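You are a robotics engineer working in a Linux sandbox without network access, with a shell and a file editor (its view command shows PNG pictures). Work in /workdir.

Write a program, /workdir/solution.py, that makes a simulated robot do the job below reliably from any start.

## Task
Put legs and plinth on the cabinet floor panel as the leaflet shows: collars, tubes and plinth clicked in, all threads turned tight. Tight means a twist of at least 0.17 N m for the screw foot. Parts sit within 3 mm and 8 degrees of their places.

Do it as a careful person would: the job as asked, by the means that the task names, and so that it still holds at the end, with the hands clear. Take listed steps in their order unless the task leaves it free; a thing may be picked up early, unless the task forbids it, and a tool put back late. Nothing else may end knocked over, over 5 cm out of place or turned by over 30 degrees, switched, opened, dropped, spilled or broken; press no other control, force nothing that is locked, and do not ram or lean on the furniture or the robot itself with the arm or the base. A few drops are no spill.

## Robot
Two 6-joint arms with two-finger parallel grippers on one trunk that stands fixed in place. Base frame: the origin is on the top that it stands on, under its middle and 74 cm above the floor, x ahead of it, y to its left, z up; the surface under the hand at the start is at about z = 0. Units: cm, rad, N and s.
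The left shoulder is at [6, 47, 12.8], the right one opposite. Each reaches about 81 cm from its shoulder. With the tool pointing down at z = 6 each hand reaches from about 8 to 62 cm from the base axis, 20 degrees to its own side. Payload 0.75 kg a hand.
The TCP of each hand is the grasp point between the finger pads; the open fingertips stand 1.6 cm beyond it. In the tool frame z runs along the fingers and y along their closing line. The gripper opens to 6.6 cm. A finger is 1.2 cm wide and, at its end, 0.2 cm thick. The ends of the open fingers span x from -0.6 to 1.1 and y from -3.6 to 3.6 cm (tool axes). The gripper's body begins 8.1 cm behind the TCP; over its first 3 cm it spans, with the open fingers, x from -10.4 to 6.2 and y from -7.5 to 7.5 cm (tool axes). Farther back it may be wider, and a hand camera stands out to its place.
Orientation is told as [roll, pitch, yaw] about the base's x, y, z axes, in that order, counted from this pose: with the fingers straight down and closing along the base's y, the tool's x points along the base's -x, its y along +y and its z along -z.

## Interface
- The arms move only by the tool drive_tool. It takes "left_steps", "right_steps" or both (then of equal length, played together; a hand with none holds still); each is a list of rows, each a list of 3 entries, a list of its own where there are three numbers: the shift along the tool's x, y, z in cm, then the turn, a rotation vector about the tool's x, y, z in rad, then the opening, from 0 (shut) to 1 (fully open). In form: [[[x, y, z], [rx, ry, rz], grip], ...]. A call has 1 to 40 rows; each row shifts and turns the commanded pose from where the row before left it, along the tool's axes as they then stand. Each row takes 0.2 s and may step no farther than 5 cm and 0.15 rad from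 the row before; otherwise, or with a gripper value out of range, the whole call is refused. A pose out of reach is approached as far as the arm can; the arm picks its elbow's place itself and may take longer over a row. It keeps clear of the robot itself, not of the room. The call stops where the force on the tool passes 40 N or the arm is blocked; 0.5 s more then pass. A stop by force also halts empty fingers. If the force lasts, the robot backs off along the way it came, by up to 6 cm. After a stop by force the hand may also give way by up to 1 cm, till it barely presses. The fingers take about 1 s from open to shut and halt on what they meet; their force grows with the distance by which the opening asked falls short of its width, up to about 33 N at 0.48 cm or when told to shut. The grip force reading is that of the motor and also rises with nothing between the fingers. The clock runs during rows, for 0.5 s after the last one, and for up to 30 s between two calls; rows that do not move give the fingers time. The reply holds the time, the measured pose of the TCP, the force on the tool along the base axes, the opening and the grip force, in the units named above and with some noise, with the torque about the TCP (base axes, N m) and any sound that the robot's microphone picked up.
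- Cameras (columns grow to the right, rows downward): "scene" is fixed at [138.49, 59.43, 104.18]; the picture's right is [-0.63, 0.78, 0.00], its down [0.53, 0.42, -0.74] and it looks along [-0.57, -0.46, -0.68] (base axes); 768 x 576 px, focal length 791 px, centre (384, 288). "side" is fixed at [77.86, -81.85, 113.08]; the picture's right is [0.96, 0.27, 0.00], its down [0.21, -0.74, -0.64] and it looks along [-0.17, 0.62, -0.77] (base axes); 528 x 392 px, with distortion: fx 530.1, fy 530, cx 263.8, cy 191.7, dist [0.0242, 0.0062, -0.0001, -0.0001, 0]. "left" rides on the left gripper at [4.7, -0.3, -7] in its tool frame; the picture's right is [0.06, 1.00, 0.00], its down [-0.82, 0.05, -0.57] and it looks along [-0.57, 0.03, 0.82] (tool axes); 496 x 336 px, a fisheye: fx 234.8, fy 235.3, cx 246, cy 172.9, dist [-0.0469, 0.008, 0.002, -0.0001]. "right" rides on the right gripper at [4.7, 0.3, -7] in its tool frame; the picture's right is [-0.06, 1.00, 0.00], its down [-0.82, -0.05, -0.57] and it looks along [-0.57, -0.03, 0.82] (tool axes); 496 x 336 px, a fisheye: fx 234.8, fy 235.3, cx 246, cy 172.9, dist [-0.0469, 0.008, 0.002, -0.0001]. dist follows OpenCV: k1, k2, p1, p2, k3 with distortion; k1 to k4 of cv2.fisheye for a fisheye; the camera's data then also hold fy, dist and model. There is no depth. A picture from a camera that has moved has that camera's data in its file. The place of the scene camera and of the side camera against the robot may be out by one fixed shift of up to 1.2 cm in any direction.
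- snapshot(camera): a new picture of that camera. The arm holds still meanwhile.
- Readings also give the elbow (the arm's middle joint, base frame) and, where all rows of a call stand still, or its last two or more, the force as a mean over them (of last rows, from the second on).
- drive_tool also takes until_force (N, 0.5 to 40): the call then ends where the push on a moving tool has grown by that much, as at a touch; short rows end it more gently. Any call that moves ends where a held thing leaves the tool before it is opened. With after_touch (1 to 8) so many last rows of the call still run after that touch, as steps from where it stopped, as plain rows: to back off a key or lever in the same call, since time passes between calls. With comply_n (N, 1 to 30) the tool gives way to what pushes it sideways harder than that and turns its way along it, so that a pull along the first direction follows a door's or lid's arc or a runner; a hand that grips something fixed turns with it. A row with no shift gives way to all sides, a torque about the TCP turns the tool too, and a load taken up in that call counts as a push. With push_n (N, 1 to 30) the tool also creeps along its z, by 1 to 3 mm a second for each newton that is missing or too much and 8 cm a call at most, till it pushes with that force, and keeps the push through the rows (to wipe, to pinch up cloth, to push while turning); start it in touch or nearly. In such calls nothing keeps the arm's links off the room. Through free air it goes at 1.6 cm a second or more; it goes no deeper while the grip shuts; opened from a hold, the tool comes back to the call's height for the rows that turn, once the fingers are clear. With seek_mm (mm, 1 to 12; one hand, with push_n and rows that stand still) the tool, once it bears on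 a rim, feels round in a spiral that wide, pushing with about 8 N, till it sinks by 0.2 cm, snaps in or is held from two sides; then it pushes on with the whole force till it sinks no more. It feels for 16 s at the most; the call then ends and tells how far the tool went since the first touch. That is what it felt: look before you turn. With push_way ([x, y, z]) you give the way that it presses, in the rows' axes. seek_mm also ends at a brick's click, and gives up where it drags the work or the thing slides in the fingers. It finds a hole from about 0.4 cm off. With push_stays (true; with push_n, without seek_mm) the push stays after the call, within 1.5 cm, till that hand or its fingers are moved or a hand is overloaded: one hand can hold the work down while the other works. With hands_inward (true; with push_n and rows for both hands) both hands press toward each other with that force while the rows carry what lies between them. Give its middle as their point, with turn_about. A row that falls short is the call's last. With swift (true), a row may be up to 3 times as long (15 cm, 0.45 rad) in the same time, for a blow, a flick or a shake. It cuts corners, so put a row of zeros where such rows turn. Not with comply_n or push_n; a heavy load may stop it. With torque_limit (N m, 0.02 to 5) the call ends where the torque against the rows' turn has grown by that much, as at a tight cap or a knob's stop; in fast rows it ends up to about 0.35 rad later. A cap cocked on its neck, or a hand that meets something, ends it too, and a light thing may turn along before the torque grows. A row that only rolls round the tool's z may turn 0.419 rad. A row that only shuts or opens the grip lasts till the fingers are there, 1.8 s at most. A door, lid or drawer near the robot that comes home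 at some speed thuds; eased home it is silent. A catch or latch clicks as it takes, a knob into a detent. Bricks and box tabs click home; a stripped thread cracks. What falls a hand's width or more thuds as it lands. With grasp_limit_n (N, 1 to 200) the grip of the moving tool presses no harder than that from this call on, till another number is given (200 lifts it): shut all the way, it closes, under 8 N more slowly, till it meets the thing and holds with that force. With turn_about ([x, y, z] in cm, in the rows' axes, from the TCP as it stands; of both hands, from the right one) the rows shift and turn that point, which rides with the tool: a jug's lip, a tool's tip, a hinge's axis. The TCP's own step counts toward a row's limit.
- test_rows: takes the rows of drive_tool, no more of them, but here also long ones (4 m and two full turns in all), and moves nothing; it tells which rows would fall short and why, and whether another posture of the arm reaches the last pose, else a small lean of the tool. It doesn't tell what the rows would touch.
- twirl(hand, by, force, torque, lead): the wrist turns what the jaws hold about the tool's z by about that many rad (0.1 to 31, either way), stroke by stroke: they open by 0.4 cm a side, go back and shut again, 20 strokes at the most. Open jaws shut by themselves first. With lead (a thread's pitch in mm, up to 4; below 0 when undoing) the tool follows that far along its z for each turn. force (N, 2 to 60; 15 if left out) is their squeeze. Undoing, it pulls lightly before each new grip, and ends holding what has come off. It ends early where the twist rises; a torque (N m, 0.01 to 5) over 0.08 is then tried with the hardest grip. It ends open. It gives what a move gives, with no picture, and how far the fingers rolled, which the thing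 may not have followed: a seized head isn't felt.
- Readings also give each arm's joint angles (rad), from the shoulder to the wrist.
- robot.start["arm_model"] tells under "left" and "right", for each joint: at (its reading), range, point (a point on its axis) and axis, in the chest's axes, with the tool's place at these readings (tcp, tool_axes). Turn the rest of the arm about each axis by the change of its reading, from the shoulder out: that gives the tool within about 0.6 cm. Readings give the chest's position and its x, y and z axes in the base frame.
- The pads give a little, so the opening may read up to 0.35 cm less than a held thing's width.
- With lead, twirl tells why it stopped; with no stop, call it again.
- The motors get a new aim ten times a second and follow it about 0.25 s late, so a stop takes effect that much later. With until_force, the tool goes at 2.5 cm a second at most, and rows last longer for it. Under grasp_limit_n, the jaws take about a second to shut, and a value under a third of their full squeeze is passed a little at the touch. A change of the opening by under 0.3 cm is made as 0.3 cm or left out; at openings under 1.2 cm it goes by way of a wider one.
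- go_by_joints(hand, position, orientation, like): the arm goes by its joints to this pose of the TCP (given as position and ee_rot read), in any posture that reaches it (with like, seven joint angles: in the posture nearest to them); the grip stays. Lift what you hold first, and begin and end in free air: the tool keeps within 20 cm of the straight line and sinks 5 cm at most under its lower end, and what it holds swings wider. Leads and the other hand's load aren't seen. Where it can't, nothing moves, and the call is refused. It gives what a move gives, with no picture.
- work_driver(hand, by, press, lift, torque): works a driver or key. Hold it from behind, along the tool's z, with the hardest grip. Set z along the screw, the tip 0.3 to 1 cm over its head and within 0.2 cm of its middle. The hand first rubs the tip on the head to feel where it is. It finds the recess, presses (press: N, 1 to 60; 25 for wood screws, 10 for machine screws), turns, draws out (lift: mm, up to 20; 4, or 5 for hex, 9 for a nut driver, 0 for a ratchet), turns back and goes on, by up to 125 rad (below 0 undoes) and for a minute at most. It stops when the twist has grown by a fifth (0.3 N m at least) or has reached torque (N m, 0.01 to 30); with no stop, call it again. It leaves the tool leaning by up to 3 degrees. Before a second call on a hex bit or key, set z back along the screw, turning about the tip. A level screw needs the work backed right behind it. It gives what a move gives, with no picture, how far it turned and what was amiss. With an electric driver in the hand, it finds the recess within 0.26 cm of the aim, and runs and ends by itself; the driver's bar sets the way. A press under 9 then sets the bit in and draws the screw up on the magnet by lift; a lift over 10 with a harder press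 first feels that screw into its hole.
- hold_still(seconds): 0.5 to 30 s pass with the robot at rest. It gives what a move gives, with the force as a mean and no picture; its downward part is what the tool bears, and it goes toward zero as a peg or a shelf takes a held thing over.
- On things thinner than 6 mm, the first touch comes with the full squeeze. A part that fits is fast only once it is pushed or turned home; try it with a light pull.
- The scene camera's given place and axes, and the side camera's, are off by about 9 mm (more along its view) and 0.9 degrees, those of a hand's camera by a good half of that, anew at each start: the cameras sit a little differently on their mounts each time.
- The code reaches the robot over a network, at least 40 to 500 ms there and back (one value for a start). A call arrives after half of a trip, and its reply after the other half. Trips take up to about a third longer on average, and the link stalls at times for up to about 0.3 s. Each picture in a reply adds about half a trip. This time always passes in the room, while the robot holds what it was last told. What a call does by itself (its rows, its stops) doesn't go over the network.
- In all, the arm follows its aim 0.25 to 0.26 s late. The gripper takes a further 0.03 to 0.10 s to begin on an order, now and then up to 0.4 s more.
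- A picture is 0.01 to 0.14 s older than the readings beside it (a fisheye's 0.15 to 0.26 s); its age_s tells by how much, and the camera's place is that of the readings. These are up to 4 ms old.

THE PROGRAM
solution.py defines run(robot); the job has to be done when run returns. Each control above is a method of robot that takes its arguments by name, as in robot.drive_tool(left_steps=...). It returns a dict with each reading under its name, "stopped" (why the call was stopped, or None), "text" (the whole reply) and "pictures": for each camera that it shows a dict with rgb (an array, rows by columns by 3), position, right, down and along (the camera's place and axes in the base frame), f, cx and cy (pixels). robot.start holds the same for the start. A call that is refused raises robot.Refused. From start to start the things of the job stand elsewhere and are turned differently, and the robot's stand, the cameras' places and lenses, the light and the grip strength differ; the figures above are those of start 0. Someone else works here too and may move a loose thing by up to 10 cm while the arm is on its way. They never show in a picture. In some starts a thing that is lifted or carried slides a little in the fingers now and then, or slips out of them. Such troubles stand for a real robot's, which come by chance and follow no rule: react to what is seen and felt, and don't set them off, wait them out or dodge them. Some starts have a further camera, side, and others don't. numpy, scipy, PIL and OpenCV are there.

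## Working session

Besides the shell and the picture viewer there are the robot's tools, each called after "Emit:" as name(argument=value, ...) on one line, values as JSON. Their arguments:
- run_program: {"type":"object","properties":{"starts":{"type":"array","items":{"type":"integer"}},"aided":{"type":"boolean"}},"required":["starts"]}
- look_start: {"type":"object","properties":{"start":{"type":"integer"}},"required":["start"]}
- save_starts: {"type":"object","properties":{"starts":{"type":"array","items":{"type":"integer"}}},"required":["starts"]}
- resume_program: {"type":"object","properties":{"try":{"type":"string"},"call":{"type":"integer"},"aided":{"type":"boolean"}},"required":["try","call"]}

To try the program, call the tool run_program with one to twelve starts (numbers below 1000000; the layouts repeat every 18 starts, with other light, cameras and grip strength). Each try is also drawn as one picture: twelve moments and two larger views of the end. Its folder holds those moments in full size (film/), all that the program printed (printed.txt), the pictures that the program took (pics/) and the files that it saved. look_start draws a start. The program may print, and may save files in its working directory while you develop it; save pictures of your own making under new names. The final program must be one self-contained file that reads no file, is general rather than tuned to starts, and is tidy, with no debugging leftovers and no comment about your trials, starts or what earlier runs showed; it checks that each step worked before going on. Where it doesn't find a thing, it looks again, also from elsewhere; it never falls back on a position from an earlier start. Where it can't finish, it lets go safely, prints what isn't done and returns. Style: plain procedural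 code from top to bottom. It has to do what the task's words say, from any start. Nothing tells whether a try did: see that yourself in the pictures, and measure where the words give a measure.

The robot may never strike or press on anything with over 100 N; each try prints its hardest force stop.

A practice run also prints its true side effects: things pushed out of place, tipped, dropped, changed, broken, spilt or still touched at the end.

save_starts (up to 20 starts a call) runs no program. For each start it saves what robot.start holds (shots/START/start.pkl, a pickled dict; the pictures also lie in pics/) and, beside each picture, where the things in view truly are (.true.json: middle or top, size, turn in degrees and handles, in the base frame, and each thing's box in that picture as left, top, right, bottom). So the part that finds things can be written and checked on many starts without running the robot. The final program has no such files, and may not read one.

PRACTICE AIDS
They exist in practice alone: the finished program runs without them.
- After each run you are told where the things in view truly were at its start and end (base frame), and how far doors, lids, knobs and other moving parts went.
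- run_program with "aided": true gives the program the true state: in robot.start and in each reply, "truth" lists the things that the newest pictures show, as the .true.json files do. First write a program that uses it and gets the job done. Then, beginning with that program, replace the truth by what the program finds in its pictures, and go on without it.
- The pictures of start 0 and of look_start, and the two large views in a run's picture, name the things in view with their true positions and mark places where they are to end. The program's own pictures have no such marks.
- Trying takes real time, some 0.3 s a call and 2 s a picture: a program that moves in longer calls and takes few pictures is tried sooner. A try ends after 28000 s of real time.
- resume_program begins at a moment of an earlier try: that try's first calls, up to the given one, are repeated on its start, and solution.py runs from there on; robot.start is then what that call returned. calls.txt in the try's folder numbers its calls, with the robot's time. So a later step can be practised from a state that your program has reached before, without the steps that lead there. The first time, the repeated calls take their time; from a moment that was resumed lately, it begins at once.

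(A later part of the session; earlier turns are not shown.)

```bash
cd /workdir; ls; ls dev; wc -l dev/p[0-9]*.py; ls runs
```

```text
dev
pics
runs
shots
solution.py
start0
an1.py
an10.py
an11.py
an12.py
an2.py
an3.py
an4.py
an5.py
an6.py
an7.py
an8.py
an9.py
ba.py
build.sh
cp.sh
devtools.py
dv.py
e1.py
e10.py
e11.py
e12.py
e2.py
e3.py
e4.py
e5.py
e6.py
e7.py
e8.py
e9.py
explore2.py
fing.py
holes0.py
mont.py
off.py
p1_geom.py
p2_kin.py
p3_shapes.py
p4_fit.py
p4b_find.py
p5_arm.py
p6_move.py
p7_plan.py
p8_steps.py
p8t_screw.py
p9_job.py
parts.py
plot.py
seq.py
sub.py
summ.py
t1.py
t10.py
t11.py
t12.py
t13.py
t14.py
t15.py
t2.py
t3.py
t4.py
t5.py
t6.py
t7.py
t8.py
t9.py
  123 dev/p1_geom.py
   47 dev/p2_kin.py
  196 dev/p3_shapes.py
  188 dev/p4_fit.py
  164 dev/p4b_find.py
  161 dev/p5_arm.py
  213 dev/p6_move.py
  163 dev/p7_plan.py
  240 dev/p8_steps.py
   96 dev/p8t_screw.py
  127 dev/p9_job.py
 1718 total
003_start12
004_start12
005_start3
006_start12
007_start12
007_start5
008_start12
008_start5
009_start12
010_start12
011_start12
012_start12
013_start12
014_start12
015_start12
016_start12
017_start12
017_start3
017_start5
017_start7
018_start1
018_start12
018_start2
018_start3
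018_start4
018_start7
019_start7
020_start12
021_start0
021_start10
021_start13
021_start15
021_start20
021_start5
021_start58
021_start7
022_start0
022_start10
022_start13
022_start15
022_start20
022_start5
022_start58
022_start7
023_start10
```

```bash
cd /workdir/dev; cat p1_geom.py p2_kin.py p3_shapes.py
```

```text
import itertools

import numpy as np
import cv2
from scipy.spatial import ConvexHull
from scipy.spatial.transform import Rotation

# ---------------------------------------------------------------- poses (cm, rad)

UP = np.array([0.0, 0.0, 1.0])
TOOL_DOWN = np.diag([-1.0, 1.0, -1.0])


def unit(v):
    return v / (np.linalg.norm(v, axis=-1, keepdims=True) + 1e-12)


def rot(w):
    return Rotation.from_rotvec(np.asarray(w, float)).as_matrix()


def rotvec(R):
    return Rotation.from_matrix(R).as_rotvec()


def pose(p=(0, 0, 0), R=None):
    T = np.eye(4)
    T[:3, 3] = p
    if R is not None:
        T[:3, :3] = R
    return T


def inv(T):
    return np.linalg.inv(T)


def frame(p, axes):
    """The pose at p whose axes are nearest to the three given ones."""
    u, _, vt = np.linalg.svd(np.array(axes, float).T)
    return pose(p, u @ vt)


def put(T, P):
    return np.asarray(P, float) @ T[:3, :3].T + T[:3, 3]


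def nudged(T, d):
    """T shifted by d[:3] and turned about its own origin by d[3:], both in the outer frame."""
    return pose(T[:3, 3] + d[:3], rot(d[3:]) @ T[:3, :3])


def shifted(T, d):
    return pose(T[:3, 3] + np.asarray(d, float), T[:3, :3])


def gap(A, B):
    """The nudge that takes pose B to pose A."""
    return np.r_[A[:3, 3] - B[:3, 3], rotvec(A[:3, :3] @ B[:3, :3].T)]


def yaw_of(T):
    return np.arctan2(T[1, 0], T[0, 0])


def lean_of(T):
    return np.arccos(np.clip(T[2, 2], -1, 1))


def wrap(a):
    return (a + np.pi) % (2 * np.pi) - np.pi


# ---------------------------------------------------------------- cameras

def camera_pose(pic):
    return frame(pic["position"], [pic["right"], pic["down"], pic["along"]])


def bend(pic, r):
    """Distance from the picture's centre, in focal lengths, of a ray at angle r to the axis."""
    k = pic.get("dist", np.zeros(5))
    if pic.get("model") == "fisheye":
        s = r * r
        return r * (1 + s * (k[0] + s * (k[1] + s * (k[2] + s * k[3]))))
    t = np.tan(np.minimum(r, 1.2))
    return t * (1 + t * t * (k[0] + t * t * k[1]))


def project(pic, P):
    """Pixels of points given in the camera's frame."""
    rho = np.hypot(P[..., 0], P[..., 1]) + 1e-9
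    s = bend(pic, np.minimum(np.arctan2(rho, P[..., 2]), 1.7)) / rho
    return np.stack([pic["cx"] - 0.5 + pic["f"] * s * P[..., 0],
                     pic["cy"] - 0.5 + pic.get("fy", pic["f"]) * s * P[..., 1]], -1)


def rays(pic, uv):
    """Unit rays in the camera's frame through pixels."""
    x = (uv[..., 0] + 0.5 - pic["cx"]) / pic["f"]
    y = (uv[..., 1] + 0.5 - pic["cy"]) / pic.get("fy", pic["f"])
    d = np.hypot(x, y) + 1e-9
    table = np.linspace(0, 1.5 if pic.get("model") == "fisheye" else 1.1, 1500)
    r = np.interp(d, bend(pic, table), table)
    return np.stack([np.sin(r) * x / d, np.sin(r) * y / d, np.cos(r)], -1)


def in_picture(pic, uv, margin=3):
    h, w = pic["rgb"].shape[:2]
    ok = (uv[..., 0] > margin) & (uv[..., 0] < w - 1 - margin) & (uv[..., 1] > margin) & (uv[..., 1] < h - 1 - margin)
    if pic.get("model") == "fisheye":
        ok &= np.hypot(uv[..., 0] - pic["cx"], uv[..., 1] - pic["cy"]) < 0.5 * w - 3 - margin
    return ok


def pixel_grid(pic, step):
    h, w = pic["rgb"].shape[:2]
    return np.stack(np.meshgrid(np.arange((step - 1) / 2, w, step), np.arange((step - 1) / 2, h, step)), -1)


def sample(image, uv):
    m = np.ascontiguousarray(uv, np.float32)
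    return cv2.remap(image, m, None, cv2.INTER_LINEAR, borderMode=cv2.BORDER_REPLICATE)

# ---------------------------------------------------------------- the arms' kinematics

JOINTS = [0, 1, 3, 4, 5, 6]


def arm_from_model(model, chest):
    points = put(chest, np.array(model["point"])[JOINTS])
    axes = unit(np.array(model["axis"])[JOINTS] @ chest[:3, :3].T)
    return {"at": np.array(model["at"])[JOINTS], "range": np.array(model["range"])[JOINTS],
            "points": points, "axes": axes, "tool": chest @ frame(model["tcp"], model["tool_axes"])}


def forward(arm, q):
    """The tool's pose and its Jacobian at joint angles q."""
    T = np.eye(4)
    points, axes = [], []
    for point, axis, R in zip(arm["points"], arm["axes"], rot(arm["axes"] * (q - arm["at"])[:, None])):
        points.append(put(T, point))
        axes.append(T[:3, :3] @ axis)
        T = T @ pose(point - R @ point, R)
    T = T @ arm["tool"]
    axes = np.array(axes)
    return T, np.vstack([np.cross(axes, T[:3, 3] - np.array(points)).T, axes.T])


def inverse(arm, T, q):
    """Joint angles near q for a tool pose, and how far they fall short of it."""
    scale = np.array([1, 1, 1, 20, 20, 20.0])
    for _ in range(60):
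        now, J = forward(arm, q)
        e = gap(T, now) * scale
        if np.linalg.norm(e) < 1e-3:
            break
        J = J * scale[:, None]
        step = np.linalg.solve(J.T @ J + 0.3 * np.eye(6), J.T @ e)
        q = np.clip(q + step * min(1, 0.3 / (np.abs(step).max() + 1e-9)), arm["range"][:, 0], arm["range"][:, 1])
        q[[2, 4]] = np.maximum(q[[2, 4]], [0.25, 0.05])
    return q, np.linalg.norm(e)


def read_pose(reply, hand):
    return pose(reply[hand + "_position"], Rotation.from_euler("xyz", reply[hand + "_ee_rot"]).as_matrix() @ TOOL_DOWN)


def read_joints(reply, hand):
    return np.array(reply[hand + "_joint angles"], float)[JOINTS]

# ---------------------------------------------------------------- shapes of the kit's parts and of the fingers

ROOM, FINGER, BLACK, WHITE, STRIPE, MAT, WOOD, BLUE, CREAM, TABLE, SHADE = range(11)
COLOURS = np.array([[140, 132, 120], [35, 35, 35], [32, 32, 33], [232, 232, 232], [155, 165, 185], [100, 107, 120],
                    [135, 95, 45], [105, 113, 132], [200, 195, 175], [195, 192, 183], [125, 120, 103]], float)


def ring(r, z0, z1, colour, bore=0.0):
    return {"r": r, "z": (z0, z1), "bore": bore, "colour": colour}


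def hull(points, colour, traced=True):
    """A convex solid: its faces' planes and its sharp edges."""
    h = ConvexHull(np.array(points, float))
    edges = [h.points[np.delete(h.simplices[i], k)] for i in range(len(h.simplices))
             for k, j in enumerate(h.neighbors[i]) if i < j and h.equations[i, :3] @ h.equations[j, :3] < 0.999]
    return {"planes": np.unique(h.equations.round(5), axis=0), "edges": edges if traced else [], "colour": colour,
            "low": h.min_bound, "high": h.max_bound, "z": (h.min_bound[2], h.max_bound[2])}


def box(x, y, z, colour, traced=True):
    return hull([(a, b, c) for a in x for b in y for c in z], colour, traced)


# The panel's frame: origin in the middle of its upper face, -x toward the edge marked for the plinth.
HOLES = np.array([[-3.5, -13.5, 0], [6.0, -13.5, 0], [-3.5, 13.5, 0], [6.0, 13.5, 0]])
HOLE_RADIUS = 1.72
PANEL_TOP = 2.7
MAT_TOP = 0.9
IN_STAND = np.array([-15.1, 0, 0.9])

# A part's origin is the middle of its underside; the plinth's lies between the tips of its two hooks.
SHAPES = {
    "panel": [dict(box((-10.5, 10.5), (-19, 19), (-1.8, 0), WOOD), top=WHITE, patch=((-9.8, -18.7), (-8.4, 18.7), STRIPE), holes=HOLES)],
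    "board": [box((-19.7, 11.3), (-40, 40), (-2.7, -2.0), WOOD), box((-19.48, 11.08), (-39.78, 39.78), (-2.6, -1.8), MAT),
              box((-28, 13), (-55, 55), (-3, -2.7), TABLE, False)]
             + [box((-18.2, -4.0), (y - 2, y + 2), (-1.8, -0.4), WOOD) for y in (26.2, 35.2)]
             + [box(x, (y - 1.5, y + 1.5), (-1.8, 0.4), WOOD) for y in (-8, 8) for x in ((-19.3, -17.93), (-16.67, -15.3))],
    "collar": [ring(1.66, 0, 1.0, BLACK), ring(2.79, 1.0, 1.38, BLACK), ring(2.13, 1.38, 3.36, BLACK)],
    "tube": [ring(1.665, 0, 8.14, BLACK)],
    "foot": [ring(1.17, 0, 2.9, BLACK), ring(2.55, 2.9, 4.0, BLACK)],
    "clip": [dict(ring(2.24, 0, 1.6, SHADE, 1.75), top=CREAM), dict(box((-2.6, -2.1), (-0.55, 0.55), (0, 1.6), SHADE), top=CREAM),
             dict(box((-4.2, -2.6), (-0.8, 0.8), (0, 1.6), SHADE), top=CREAM, patch=((-3.85, -0.45), (-2.95, 0.45), SHADE))],
    "plinth": [dict(box((-2.8, -1.6), (-19, 19), (-2.7, 6.5), BLUE), top=STRIPE)]
              + [box(x, (y - w, y + w), z, ROOM, False) for y in (-13.5, 13.5)
                 for x, w, z in (((-1.6, -1.5), 1.2, (0.9, 3.5)), ((-1.5, 0.4), 0.5, (1.4, 1.9)), ((-0.35, 0.35), 0.35, (0, 1.4)))],
}


# The leaflet stands beyond the board's plinth side; the hands keep out of these steps of room.
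LEAFLET_ROOM = [box((-55, x), (-26, 26), (-3, z), ROOM) for x, z in ((-24.5, 6), (-30, 15), (-36, 24))]


def thing(kind, T):
    return {"kind": kind, "T": T, "shape": SHAPES[kind]}


def colour_at(solid, P):
    """The colours at points on a solid whose upper face differs from its sides and may bear a patch and holes."""
    colour = np.full(len(P), solid["top"])
    if "patch" in solid:
        low, high, patch = solid["patch"]
        colour[((P[:, :2] > low) & (P[:, :2] < high)).all(1)] = patch
    for hole in solid.get("holes", []):
        colour[np.linalg.norm(P - hole, axis=1) < HOLE_RADIUS] = solid["colour"]
    colour[P[:, 2] < solid["z"][1] - 1e-3] = solid["colour"]
    return colour


def cast(things, origin, directions):
    """For rays from one point: the distance, colour and number of the first thing that each meets."""
    n = len(directions)
    depth, colour, owner = np.full(n, 1e4), np.full(n, ROOM), np.full(n, -1)
    with np.errstate(divide="ignore", invalid="ignore"):
        for k, t in enumerate(things):
            o = (origin - t["T"][:3, 3]) @ t["T"][:3, :3]
            d = directions @ t["T"][:3, :3] + 1e-12
            for s in t["shape"]:
                if "planes" in s:
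                    slope = d @ s["planes"][:, :3].T
                    at = -(s["planes"][:, :3] @ o + s["planes"][:, 3]) / slope
                    near = np.where(slope < 0, at, -1e9).max(1)
                    far = np.where(slope > 0, at, 1e9).min(1)
                else:
                    a, b = d[:, 0] ** 2 + d[:, 1] ** 2, d[:, :2] @ o[:2]
                    root = np.sqrt(b * b - a * (o[:2] @ o[:2] - s["r"] ** 2))
                    z0, z1 = (s["z"][0] - o[2]) / d[:, 2], (s["z"][1] - o[2]) / d[:, 2]
                    near = np.maximum((-b - root) / a, np.minimum(z0, z1))
                    far = np.minimum((-b + root) / a, np.maximum(z0, z1))
                    if s["bore"]:
                        root = np.sqrt(b * b - a * (o[:2] @ o[:2] - s["bore"] ** 2))
                        near = np.where((near > (-b - root) / a) & (near < (-b + root) / a), (-b + root) / a, near)
                hit = (near < far) & (near > 0) & (near < depth)
                depth[hit], colour[hit], owner[hit] = near[hit], s["colour"], k
                if "top" in s:
                    colour[hit] = colour_at(s, o + d[hit] * near[hit, None])
    return depth, colour, owner


def render(pic, C, things, uv):
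    """What the camera at C should show at some pixels: distances, colours and the things' numbers."""
    return [a.reshape(uv.shape[:-1]) for a in cast(things, C[:3, 3], rays(pic, uv.reshape(-1, 2)) @ C[:3, :3].T)]


def line_points(a, b, step):
    a, b = np.array(a, float), np.array(b, float)
    n = max(2, int(np.linalg.norm(b - a) / step))
    return np.hstack([a + (b - a) * ((np.arange(n) + 0.5) / n)[:, None], np.tile(unit(b - a), (n, 1))])


def circle_points(centre, r, step):
    a = np.linspace(0, 2 * np.pi, max(16, int(2 * np.pi * r / step)), endpoint=False)
    return np.c_[centre + r * np.c_[np.cos(a), np.sin(a), 0 * a], -np.sin(a), np.cos(a), 0 * a]


def outline(t, eye):
    """Points and directions, in the thing's own frame, along the lines where it may show an edge."""
    o = put(inv(t["T"]), eye)
    step = {"panel": 0.7, "board": 0.7, "plinth": 0.3, "clip": 0.18}.get(t["kind"], 0.25)
    out = [np.zeros((0, 6))]
    for s in t["shape"]:
        if "planes" in s:
            out += [line_points(a, b, step) for a, b in s["edges"]]
        else:
            out += [circle_points([0, 0, z], r, step) for z in s["z"] for r in (s["r"], s["bore"]) if r]
            if np.hypot(o[0], o[1]) > s["r"]:
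                for side in (-1, 1):
                    a = np.arctan2(o[1], o[0]) + side * np.arccos(s["r"] / np.hypot(o[0], o[1]))
                    x, y = s["r"] * np.cos(a), s["r"] * np.sin(a)
                    out.append(line_points([x, y, s["z"][0]], [x, y, s["z"][1]], step))
        out += [circle_points(hole, HOLE_RADIUS, 0.25) for hole in s.get("holes", [])]
        if "patch" in s:
            (x0, y0), (x1, y1), _ = s["patch"]
            corners = [(x, y, s["z"][1]) for x, y in ((x0, y0), (x1, y0), (x1, y1), (x0, y1))]
            out += [line_points(corners[i - 1], corners[i], step) for i in range(4)]
    return np.vstack(out)


def finger_shape(side):
    tip = [(x, side * y, 1.63) for x in (-0.17, 0.82) for y in (0, 0.18)]
    root = [(x, side * y, -3) for x in (-1.79, 1.75) for y in (0.44, 2.16)]
    blade = hull(tip + root, FINGER, False)
    blade["edges"] = [np.array(e) for e in ((tip[0], tip[2]), (tip[0], root[0]), (tip[3], root[3]))]
    heel = [(x, side * y, z) for y in (0.4, 3.6) for x, z in ((-2, -3), (1.8, -3), (2.7, -4.4), (2.7, -6), (1.8, -8), (-3.2, -8))]
    return [blade, hull(heel, FINGER, False)]


FINGERS = {side: finger_shape(side) for side in (-1, 1)}


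def fingers(tool, width):
    return [{"kind": "finger", "T": tool @ pose([0, side * width / 2, 0]), "shape": FINGERS[side]} for side in (-1, 1)]


def surface_points(points, step):
    """Points about `step` apart on the faces of the convex hull of some points."""
    h = ConvexHull(np.array(points, float))
    out = []
    for a, b, c in h.points[h.simplices]:
        n = int(max(np.linalg.norm(b - a), np.linalg.norm(c - a), np.linalg.norm(c - b)) / step) + 1
        out += [a + (b - a) * i / n + (c - a) * j / n for i in range(n + 1) for j in range(n + 1 - i)]
    out = np.array(out)
    return out[np.unique(np.round(out / step), axis=0, return_index=True)[1]]


def box_points(x, y, z, step):
    return surface_points([(a, b, c) for a in x for b in y for c in z], step)


BLADE_POINTS = surface_points([(x, y, 1.63) for x in (-0.2, 0.85) for y in (0, 0.25)]
                              + [(x, y, -3) for x in (-1.8, 1.8) for y in (0.4, 2.2)], 0.7)
HEEL_POINTS = box_points((-2.6, 2.6), (0.3, 2.5), (-8.1, -3.4), 1.1)
BODY_POINTS = np.vstack([box_points((-3.5, 2.7), (-7.5, 7.5), (-13, -8.1), 1.6), box_points((2.7, 6.2), (-1.8, 1.8), (-10, -5.8), 1.2),
                         box_points((-10.4, -3.5), (-2.5, 2.5), (-14, -8.1), 2.0), box_points((-3.5, 3.5), (-3.5, 3.5), (-23, -13), 2.5)])


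def hand_points(width, blades=True):
    finger = (np.vstack([BLADE_POINTS, HEEL_POINTS]) if blades else HEEL_POINTS) + [0, width / 2, 0]
    return np.vstack([finger, finger * [1, -1, 1], BODY_POINTS])


def distance(things, P):
    """How far each point is from the nearest of the things; less than zero inside."""
    least = np.full(P.shape[:-1], 1e3)
    for t in things:
        p = (P - t["T"][:3, 3]) @ t["T"][:3, :3]
        for s in t["shape"]:
            if "planes" in s:
                d = np.maximum(s["low"] - p, p - s["high"])
            else:
                r = np.hypot(p[..., 0], p[..., 1])
                d = np.stack([np.maximum(r - s["r"], s["bore"] - r) if s["bore"] else r - s["r"],
                              np.maximum(s["z"][0] - p[..., 2], p[..., 2] - s["z"][1])], -1)
            least = np.minimum(least, np.sqrt((np.maximum(d, 0) ** 2).sum(-1)) + np.minimum(d.max(-1), 0))
    return least
```

```bash
cd /workdir/dev; cat p4_fit.py p4b_find.py
```

```text
# ---------------------------------------------------------------- fitting the shapes to a picture

def picture(pic):
    """The picture with its float copy, its gain in each channel and the colours that things should have in it."""
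    return dict(pic, image=pic["rgb"].astype(np.float32), gain=np.ones(3), colours=COLOURS)


def judge_light(pic, C, things, before=1.0):
    """Set a picture's gain and colours by how bright it shows the mat, the panel and the plinth."""
    uv = pixel_grid(pic, 10)
    colour = render(pic, C, things, uv)[1]
    known = np.isin(colour, (MAT, WHITE, BLUE)) & in_picture(pic, uv)
    gains = np.geomspace(0.5, 2.6, 120)
    wanted = np.minimum(COLOURS[colour[known]] * gains[:, None, None], 255)
    misfit = np.minimum(np.log(wanted / (sample(pic["image"], uv)[known] + 1)) ** 2, 0.2) * (1 + (colour[known, None] == MAT))
    pic["gain"] = gains[(misfit.sum(1) + 3 * np.log(gains[:, None] / before) ** 2).argmin(0)]
    pic["colours"] = np.minimum(COLOURS * pic["gain"], 255)


def visible_edges(pic, C, things, used):
    """The edges that the things numbered in `used` should show from the camera pose C."""
    eye, to_camera = C[:3, 3], inv(C)
    rows = [outline(things[k], eye) for k in used]
    owner = np.concatenate([np.full(len(r), k) for k, r in zip(used, rows)])
    local = np.vstack([r[:, :3] for r in rows])
    P = np.vstack([put(things[k]["T"], r[:, :3]) for k, r in zip(used, rows)])
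    D = np.vstack([r[:, 3:] @ things[k]["T"][:3, :3].T for k, r in zip(used, rows)])
    Pc = put(to_camera, P)
    uv = project(pic, Pc)
    along = project(pic, put(to_camera, P + 0.01 * D)) - uv
    keep = in_picture(pic, uv, 5) & (Pc[:, 2] > 0)
    owner, local, P, uv, along = owner[keep], local[keep], P[keep], uv[keep], along[keep]
    normal = unit(along)[:, ::-1] * [1, -1]
    steps = np.array([-2.5, -0.3, 0.3, 2.5])
    depth, colour, hit = render(pic, C, things, uv[:, None] + normal[:, None] * steps[:, None])
    keep = (colour[:, 0] == colour[:, 1]) & (colour[:, 2] == colour[:, 3]) & (colour[:, 1] != colour[:, 2])
    keep &= (depth[:, 1:3].min(1) > np.linalg.norm(P - eye, axis=1) * 0.97 - 0.1) & (hit[:, 1:3] == owner[:, None]).any(1)
    keep &= (colour != FINGER).all(1)
    keep &= (colour != ROOM).all(1) | np.isin(colour, (BLACK, WHITE)).any(1)
    keep &= np.linalg.norm(pic["colours"][colour[:, 2]] - pic["colours"][colour[:, 1]], axis=1) > 55 * min(1, pic["gain"].mean())
    return {"owner": owner[keep], "local": local[keep], "uv": uv[keep], "normal": normal[keep],
            "sides": colour[keep, 1:3], "weight": np.minimum(1, np.linalg.norm(along[keep], axis=1) * 100 * 0.25 / 2.5)}


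def edge_strength(pic, edges, reach):
    """How well the picture matches each edge at every half pixel along its normal."""
    steps = np.arange(-reach - 2, reach + 2.01, 0.5)
    at = edges["uv"][:, None] + edges["normal"][:, None] * steps[:, None]
    along = edges["normal"][:, None, ::-1] * [1, -1]
    line = (sample(pic["image"], at) + sample(pic["image"], at + along) + sample(pic["image"], at - along)) / 3
    a, b = pic["colours"][edges["sides"][:, 0]], pic["colours"][edges["sides"][:, 1]]
    level = np.einsum("nsc,nc->ns", line, (b - a) / ((b - a) ** 2).sum(1)[:, None])
    strength = level[:, 6:-2] - level[:, 2:-6]
    bright = np.log(line.mean(2) + 15)
    off = np.maximum(np.abs(bright[:, :-8] - np.log(a.mean(1) + 15)[:, None]), np.abs(bright[:, 8:] - np.log(b.mean(1) + 15)[:, None]))
    likeness = np.exp(-(np.maximum(off - 0.35, 0) / 0.35) ** 2) * in_picture(pic, at[:, 4:-4], 2)
    return steps[4:-4], strength, likeness


def find_edges(pic, edges, reach):
    """How far along its normal each edge shows, and whether it shows at all."""
    steps, strength, likeness = edge_strength(pic, edges, reach)
    peak = np.zeros_like(strength, bool)
    peak[:, 1:-1] = (strength[:, 1:-1] >= strength[:, :-2]) & (strength[:, 1:-1] > strength[:, 2:])
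    score = np.minimum(strength, 0.6) * likeness * peak
    k = np.clip((score * (1 - 0.4 * (steps / reach) ** 2)).argmax(1), 1, len(steps) - 2)
    i = np.arange(len(k))
    a, b, c = strength[i, k - 1], strength[i, k], strength[i, k + 1]
    return steps[k] + 0.5 * np.clip(0.5 * (c - a) / (2 * b - a - c + 1e-9), -1, 1), score[i, k] > 0.15


def edge_slopes(pic, C, things, edges):
    """Where each edge lies, and the pixels that it moves along its normal per shift of its thing."""
    poses = np.array([t["T"] for t in things])[edges["owner"]]
    P = np.einsum("nij,nj->ni", poses[:, :3, :3], edges["local"]) + poses[:, :3, 3]
    to_camera = inv(C)
    return P, np.stack([((project(pic, put(to_camera, P + 0.01 * e)) - edges["uv"]) * edges["normal"]).sum(1) * 100 for e in np.eye(3)], 1)


def fit(pic, C, things, spread, free=None, used=None, reaches=(12, 8, 5, 3, 2, 2)):
    """Fit the camera's pose, and the poses of the free things, to the edges in a picture.

    spread is the covariance of the camera's guess, and free maps a thing's number to the covariance of its guess.
    The free things are updated in place. Returns the camera's pose, the covariance of all that was fitted
    and, for each thing, how many edges it should show against known things and how many of them were found."""
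    free = free or {}
    used = [k for k, t in enumerate(things) if t["kind"] != "finger"] if used is None else used
    riders = {k: [k] + [i for i, t in enumerate(things) if "hole" in t and things[k]["kind"] == "panel"] for k in free}
    n = 6 + 6 * len(free)
    prior = np.zeros((n, n))
    for j, S in enumerate([spread] + list(free.values())):
        prior[6 * j:6 * j + 6, 6 * j:6 * j + 6] = np.linalg.inv(S)
    guesses = [C] + [things[k]["T"] for k in free]
    H, seen = prior, np.zeros((len(things), 2))
    for reach in reaches:
        edges = visible_edges(pic, C, things, used)
        if len(edges["uv"]) < 5:
            break
        offset, found = find_edges(pic, edges, reach)
        P, g = edge_slopes(pic, C, things, edges)
        J = np.hstack([-g, -np.cross(P - C[:3, 3], g)] + [np.hstack([g, np.cross(P - things[k]["T"][:3, 3], g)])
                                                         * np.isin(edges["owner"], riders[k])[:, None] for k in free])
        drift = np.concatenate([gap(a, b) for a, b in zip([C] + [things[k]["T"] for k in free], guesses)])
        step = np.zeros(n)
        for width in np.geomspace(reach, max(0.5, reach / 6), 6):
            w = found * edges["weight"] / (1 + ((offset - J @ step) / width) ** 2) ** 2 / max(1.0, width) ** 2
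            H = prior + (J.T * w) @ J
            step = np.linalg.solve(H, (J.T * w) @ offset - prior @ drift)
        C = nudged(C, step[:6])
        for j, k in enumerate(free):
            origin = things[k]["T"][:3, 3]
            move = nudged(pose(origin), step[6 + 6 * j:12 + 6 * j]) @ pose(-origin)
            for i in riders[k]:
                things[i]["T"] = move @ things[i]["T"]
        good = found & (np.abs(offset - J @ step) < 1.0)
        sure = edges["weight"] * (edges["sides"] != ROOM).all(1)
        seen = np.stack([np.bincount(edges["owner"], w, len(things)) for w in (sure, sure * good)], 1)
    return C, np.linalg.inv(H), seen


def share(seen):
    return seen[..., 1].sum() / max(seen[..., 0].sum(), 1)


def covariance(shift, turn):
    return np.diag(np.r_[np.ones(3) * shift, np.ones(3) * turn] ** 2)


def level(shift, turn=1e-3):
    """The covariance of a thing that stands on a level face."""
    return covariance([shift, shift, 1e-3], [1e-4, 1e-4, turn])


def align_roughly(pic, C, things, spread):
    """The camera pose within its spread at which the picture's light and dark best match the things."""
    h, w = pic["rgb"].shape[:2]
    uv = pixel_grid(pic, 9)
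    solid = [t for t in things if t["kind"] != "finger" and not t.get("held")]
    carried = [t for t in things if t["kind"] == "finger" or t.get("held")]
    depth, colour, _ = render(pic, C, solid, uv)
    clear = (render(pic, C, carried, uv)[2] < 0) & in_picture(pic, uv, 0)
    mask = cv2.resize(cv2.erode(clear.astype(np.float32), np.ones((2, 2))), (w, h))
    keep = (colour != ROOM) & (depth < 80)
    P, wanted = rays(pic, uv[keep]) @ C[:3, :3].T * depth[keep, None], np.log(COLOURS[colour[keep]] + 20)
    wanted = np.c_[wanted.mean(1), 1.5 * (wanted[:, 0] - wanted[:, 2])]
    image = np.log(pic["image"] + 20)
    image = np.dstack([image.mean(2), 1.5 * (image[..., 0] - image[..., 2]), mask])
    image = cv2.GaussianBlur(image, (0, 0), 1.5)
    random = np.random.default_rng(0)
    prior = np.linalg.inv(spread)
    mean, S = np.zeros(6), spread
    for _ in range(7):
        tries = np.vstack([mean, random.multivariate_normal(mean, S, 250)])
        at = project(pic, (P - tries[:, None, :3]) @ (rot(tries[:, 3:]) @ C[:3, :3]))
        got = sample(image, at)
        weight = got[..., 2:] * in_picture(pic, at, 0)[..., None]
        total = weight.sum(1, keepdims=True) + 1e-6
        a = got[..., :2] - (got[..., :2] * weight).sum(1, keepdims=True) / total
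        b = wanted - (wanted * weight).sum(1, keepdims=True) / total
        score = (a * b * weight).sum((1, 2)) / np.sqrt((a * a * weight).sum((1, 2)) * (b * b * weight).sum((1, 2)) + 1e-6)
        score -= 0.003 * np.einsum("ni,ij,nj->n", tries, prior, tries)
        best = tries[np.argsort(-score)[:20]]
        S = 0.7 * np.cov(best.T) + 0.3 * S
        mean = best.mean(0)
    return nudged(C, mean)


def fit_mount(pic, mount, width):
    """Where the hand's camera really sits, told by the outline of the fingers, and the share of it that was found."""
    blades = [{"kind": "blade", "T": f["T"], "shape": [dict(f["shape"][0], colour=BLACK)]} for f in fingers(np.eye(4), width)]
    edges = visible_edges(pic, mount, blades, [0, 1])
    P = np.array([put(blades[k]["T"], p) for k, p in zip(edges["owner"], edges["local"])])
    outward = np.where(edges["sides"][:, :1] == BLACK, 3, -3) * edges["normal"]
    grey = np.log(cv2.GaussianBlur(pic["image"].mean(2), (0, 0), 1.5) + 20)
    span = np.arange(-1.8, 1.81, 0.15)
    tries = np.stack(np.meshgrid(span, span, span), -1).reshape(-1, 3)
    uv = project(pic, (P - mount[:3, 3] - tries[:, None]) @ mount[:3, :3])
    score = np.clip(sample(grey, uv + outward) - sample(grey, uv - outward), -1, 0.8).mean(1)
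    best = score.argmax()
    pic = dict(pic, colours=COLOURS.copy())
    pic["colours"][[BLACK, ROOM]] = np.median(sample(pic["image"], np.stack([uv[best] - outward, uv[best] + outward])), 1)
    mount = fit(pic, shifted(mount, tries[best]), blades, covariance(0.5, 0.005), reaches=(8, 5, 3, 2, 2))[0]
    edges = visible_edges(pic, mount, blades, [0, 1])
    if len(edges["uv"]) < 5:
        return mount, 0.0
    offset, found = find_edges(pic, edges, 2)
    return mount, np.mean(found & (np.abs(offset) < 1))

# ---------------------------------------------------------------- finding the kit and its loose parts

KIT = {"collar": 4, "tube": 4, "clip": 2, "foot": 4}


def guess_panel(pic, C):
    """The poses at which the picture, seen from above, is most like a white panel on a darker ground."""
    xs, ys, span = np.arange(-5, 115, 0.5), np.arange(-75, 75, 0.5), np.arange(-30, 30.1, 0.5)
    uv = project(pic, put(inv(C), np.stack(np.broadcast_arrays(xs[:, None], ys, PANEL_TOP), -1)))
    image = np.log(sample(pic["image"].mean(2), uv) + 20)
    image += np.random.default_rng(0).normal(0, 0.05, image.shape).astype(np.float32)
    yaws, scores, poses = np.radians(np.arange(0, 360, 4)), [], []
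    for yaw in yaws:
        x, y, _ = np.moveaxis(np.stack(np.broadcast_arrays(span[:, None], span, 0), -1) @ rot(UP * yaw), -1, 0)
        white, ground = (np.abs(x) < 10.5) & (np.abs(y) < 19), (x > -16) & (x < 11.5) & (np.abs(y) < 24)
        scores.append(cv2.matchTemplate(image, np.float32(white), cv2.TM_CCOEFF_NORMED, mask=np.float32(ground)))
    scores = np.nan_to_num(scores)
    for _ in range(6):
        k, i, j = np.unravel_index(scores.argmax(), scores.shape)
        scores[:, max(i - 24, 0):i + 24, max(j - 24, 0):j + 24] = -1
        poses += [pose([xs[i] + 30, ys[j] + 30, PANEL_TOP], rot(UP * (yaws[k] + flip))) for flip in (0, np.pi)]
    return poses


def find_kit(pic):
    """The panel, the board under it and the plinth in the board's stand as one picture shows them, or None."""
    spread, fits = covariance(1.2, 0.02), []
    for T in guess_panel(pic, camera_pose(pic)):
        kit = [{"kind": "board", "T": T, "shape": SHAPES["panel"] + SHAPES["board"]}]
        judge_light(pic, camera_pose(pic), kit)
        C, _, seen = fit(pic, camera_pose(pic), kit, spread, {0: level(2, 0.1)}, reaches=(16, 12, 8, 5, 3, 2, 2))
        fits.append((seen[0, 1], C, kit[0]["T"]))
    _, C, T = max(fits, key=lambda f: f[0])
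    things = [thing("panel", T), thing("board", T), thing("plinth", T @ pose(IN_STAND))]
    judge_light(pic, C, things)
    seen = fit(pic, C, things, spread, {0: level(1, 0.03), 2: level(0.5, 0.005)})[2]
    trace("kit", None, T[:3, 3], np.degrees(yaw_of(T)), [round(f[0]) for f in fits], seen.round().tolist(), pic["gain"])
    return things if share(seen[0]) > 0.55 and seen[:, 1].sum() > 60 else None


def footing(job, P):
    """Points brought down on what they stand on: the panel, the mat or the table."""
    P = P * [1, 1, 0] + (job["board"]["T"][2, 3] - PANEL_TOP) * UP
    for t, solid in ((job["board"], SHAPES["board"][1]), (job["panel"], SHAPES["panel"][0])):
        p = put(inv(t["T"]), P)[..., :2]
        P[((p > solid["low"][:2]) & (p < solid["high"][:2])).all(-1), 2] = t["T"][2, 3] + solid["high"][2]
    return P


def ground(job, step):
    """A grid of points on and round the board."""
    x, y = np.meshgrid(np.arange(-29, 18, step), np.arange(-56, 56, step))
    return footing(job, put(job["board"]["T"], np.dstack([x, y, 0 * x])))


def sight(view):
    """A view with an image of its brightness, and of how far off the known things lie behind each pixel."""
    pic, C, things = view
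    h, w = pic["rgb"].shape[:2]
    depth, colour, _ = render(pic, C, things, pixel_grid(pic, 4))
    depth = np.where(cv2.dilate(np.uint8(colour == FINGER), np.ones((5, 5))), 0, depth)
    bright = (cv2.GaussianBlur(pic["image"], (0, 0), 0.7) / pic["gain"]).mean(2)
    return pic, C, np.float32(np.dstack([bright, cv2.resize(np.float32(depth), (w, h), interpolation=cv2.INTER_NEAREST)]))


def brightness(seen_from, P):
    """How bright a table of points shows, and which of them are in plain view."""
    pic, C, image = seen_from
    p = put(inv(C), P)
    uv = project(pic, p)
    got = sample(image, uv)
    return got[..., 0], in_picture(pic, uv) & (np.linalg.norm(p, axis=-1) < got[..., 1])


def blackness(sights, P):
    """For rows of points: the sum of how black each is in the view that shows it least so, and how many are seen at all."""
    least, seen = np.ones(P.shape[:-1]), np.zeros(P.shape[:-1], bool)
    for bright, sees in (brightness(s, P) for s in sights):
        least, seen = np.where(sees, np.minimum(least, np.clip((82 - bright) / 24, 0, 1)), least), seen | sees
    return (least * seen).sum(1), seen.sum(1)


def black_bodies(job, sights, kind):
    """Places, and how well the views show a part's body there as black and the air close round it as not."""
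    around = np.random.default_rng(0).uniform([-4, -4, 0.2], [4, 4, 9.5], (30000, 3))
    d = distance([thing(kind, np.eye(4))], around)
    body, air = around[(d > -0.45) & (d < -0.12)][:100], around[(d > 0.4) & (d < 1.1)][:120]
    P = ground(job, 0.6).reshape(-1, 3)
    black, seen = blackness(sights, P[:, None] + body[:12])
    P = P[np.argsort(np.maximum(0.3 * seen, 2) - black)[:3000]]
    (a, m), (b, n) = (blackness(sights, P[:, None] + points) for points in (body, air))
    return P, a / np.maximum(m, 50) - b / np.maximum(n, 1)


def rings(job, sights):
    """Places, and how well the views show edges along the two rims of a clip that lies there."""
    step, rim = 0.125, SHAPES["clip"][0]
    P, span = ground(job, step), np.arange(-20, 21) * step
    z = span + 1j * span[:, None]
    band = np.exp(-(np.minimum(abs(abs(z) - rim["r"]), abs(abs(z) - rim["bore"])) / 0.12) ** 2)
    kernel = band / band.sum() * np.exp(2j * np.angle(z))
    total, count = 0, 1
    for bright, sees in (brightness(s, P + rim["z"][1] * UP) for s in sights):
        dy, dx = np.gradient(np.log(bright + 20))
        field = np.exp(2j * np.arctan2(dy, dx)) * np.minimum(np.hypot(dx, dy) / 0.04, 1) * sees
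        total = total + cv2.filter2D(field.real, -1, kernel.real) + cv2.filter2D(field.imag, -1, kernel.imag)
        count = count + cv2.filter2D(sees * 1.0, -1, abs(kernel))
    return P[::2, ::2].reshape(-1, 3), (total / count)[::2, ::2].ravel()


def candidates(job, sights, kind):
    """The likeliest poses of standing parts of a kind."""
    P, score = rings(job, sights) if kind == "clip" else black_bodies(job, sights, kind)
    best = []
    for p in P[np.argsort(-score)][:np.sum(score > 0.15)]:
        if len(best) < 20 and apart(p, best + known_parts(job), 2.5):
            best.append(thing(kind, pose(p)))
    return best


def known_parts(job):
    return [t for t in job["things"] if t["kind"] in KIT]


def apart(p, things, least):
    return all(np.hypot(*(p - t["T"][:3, 3])[:2]) > least for t in things)


def match_outline(views, part):
    """Shift a part to where its outline best matches all views at once. Returns how much of it shows there."""
    span = np.arange(-1.35, 1.36, 0.15)
    shifts = np.array([(x, y, 0) for x in span for y in span])
    total, count = np.zeros(len(shifts)), 20
    for pic, C, things in views:
        edges = visible_edges(pic, C, things + [part], [len(things)])
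        if len(edges["uv"]):
            uv = project(pic, put(inv(C), put(part["T"], edges["local"]) + shifts[:, None]))
            contrast = np.clip(0.6 * np.diff(np.log(pic["colours"][edges["sides"]].mean(2) + 20))[:, 0], -0.35, 0.35)
            a, b = (sample(pic["image"], uv + side * edges["normal"]).mean(2) + 20 for side in (-1.5, 1.5))
            total += np.clip(np.log(b / a) / np.copysign(np.maximum(abs(contrast), 0.1), contrast), -0.5, 1) @ edges["weight"]
            count += edges["weight"].sum()
    part["T"] = shifted(part["T"], shifts[total.argmax()])
    return total.max() / count


def missing(job, kind):
    return KIT[kind] - sum(t["kind"] == kind for t in job["things"])


def find_parts(job, views):
    """Add the loose parts that the views show to the job's things, as many as are missing of each kind."""
    sights = [sight(view) for view in views]
    parts = [part for kind in KIT if missing(job, kind) for part in candidates(job, sights, kind)]
    for score, part in sorted(((match_outline(views, part), part) for part in parts), key=lambda pair: -pair[0]):
        kind = part["kind"]
        if score > 0.3 and missing(job, kind) and apart(part["T"][:3, 3], known_parts(job), 3.2):
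            turned = [thing(kind, pose(part["T"][:3, 3], rot(UP * yaw))) for yaw in np.radians(np.arange(0, 360, 15 if kind == "clip" else 360))]
            scores = [match_outline(views, t) for t in turned]
            trace("found", None, kind, turned[np.argmax(scores)]["T"][:3, 3], 15 * np.argmax(scores), round(max(scores), 2))
            if max(scores) > (0.42 if kind == "clip" else 0.52):
                part = dict(turned[np.argmax(scores)], spread=level(0.3, 0.15 if kind == "clip" else 1e-3))
                for things in [job["things"]] + [view[2] for view in views]:
                    things.append(part)
```

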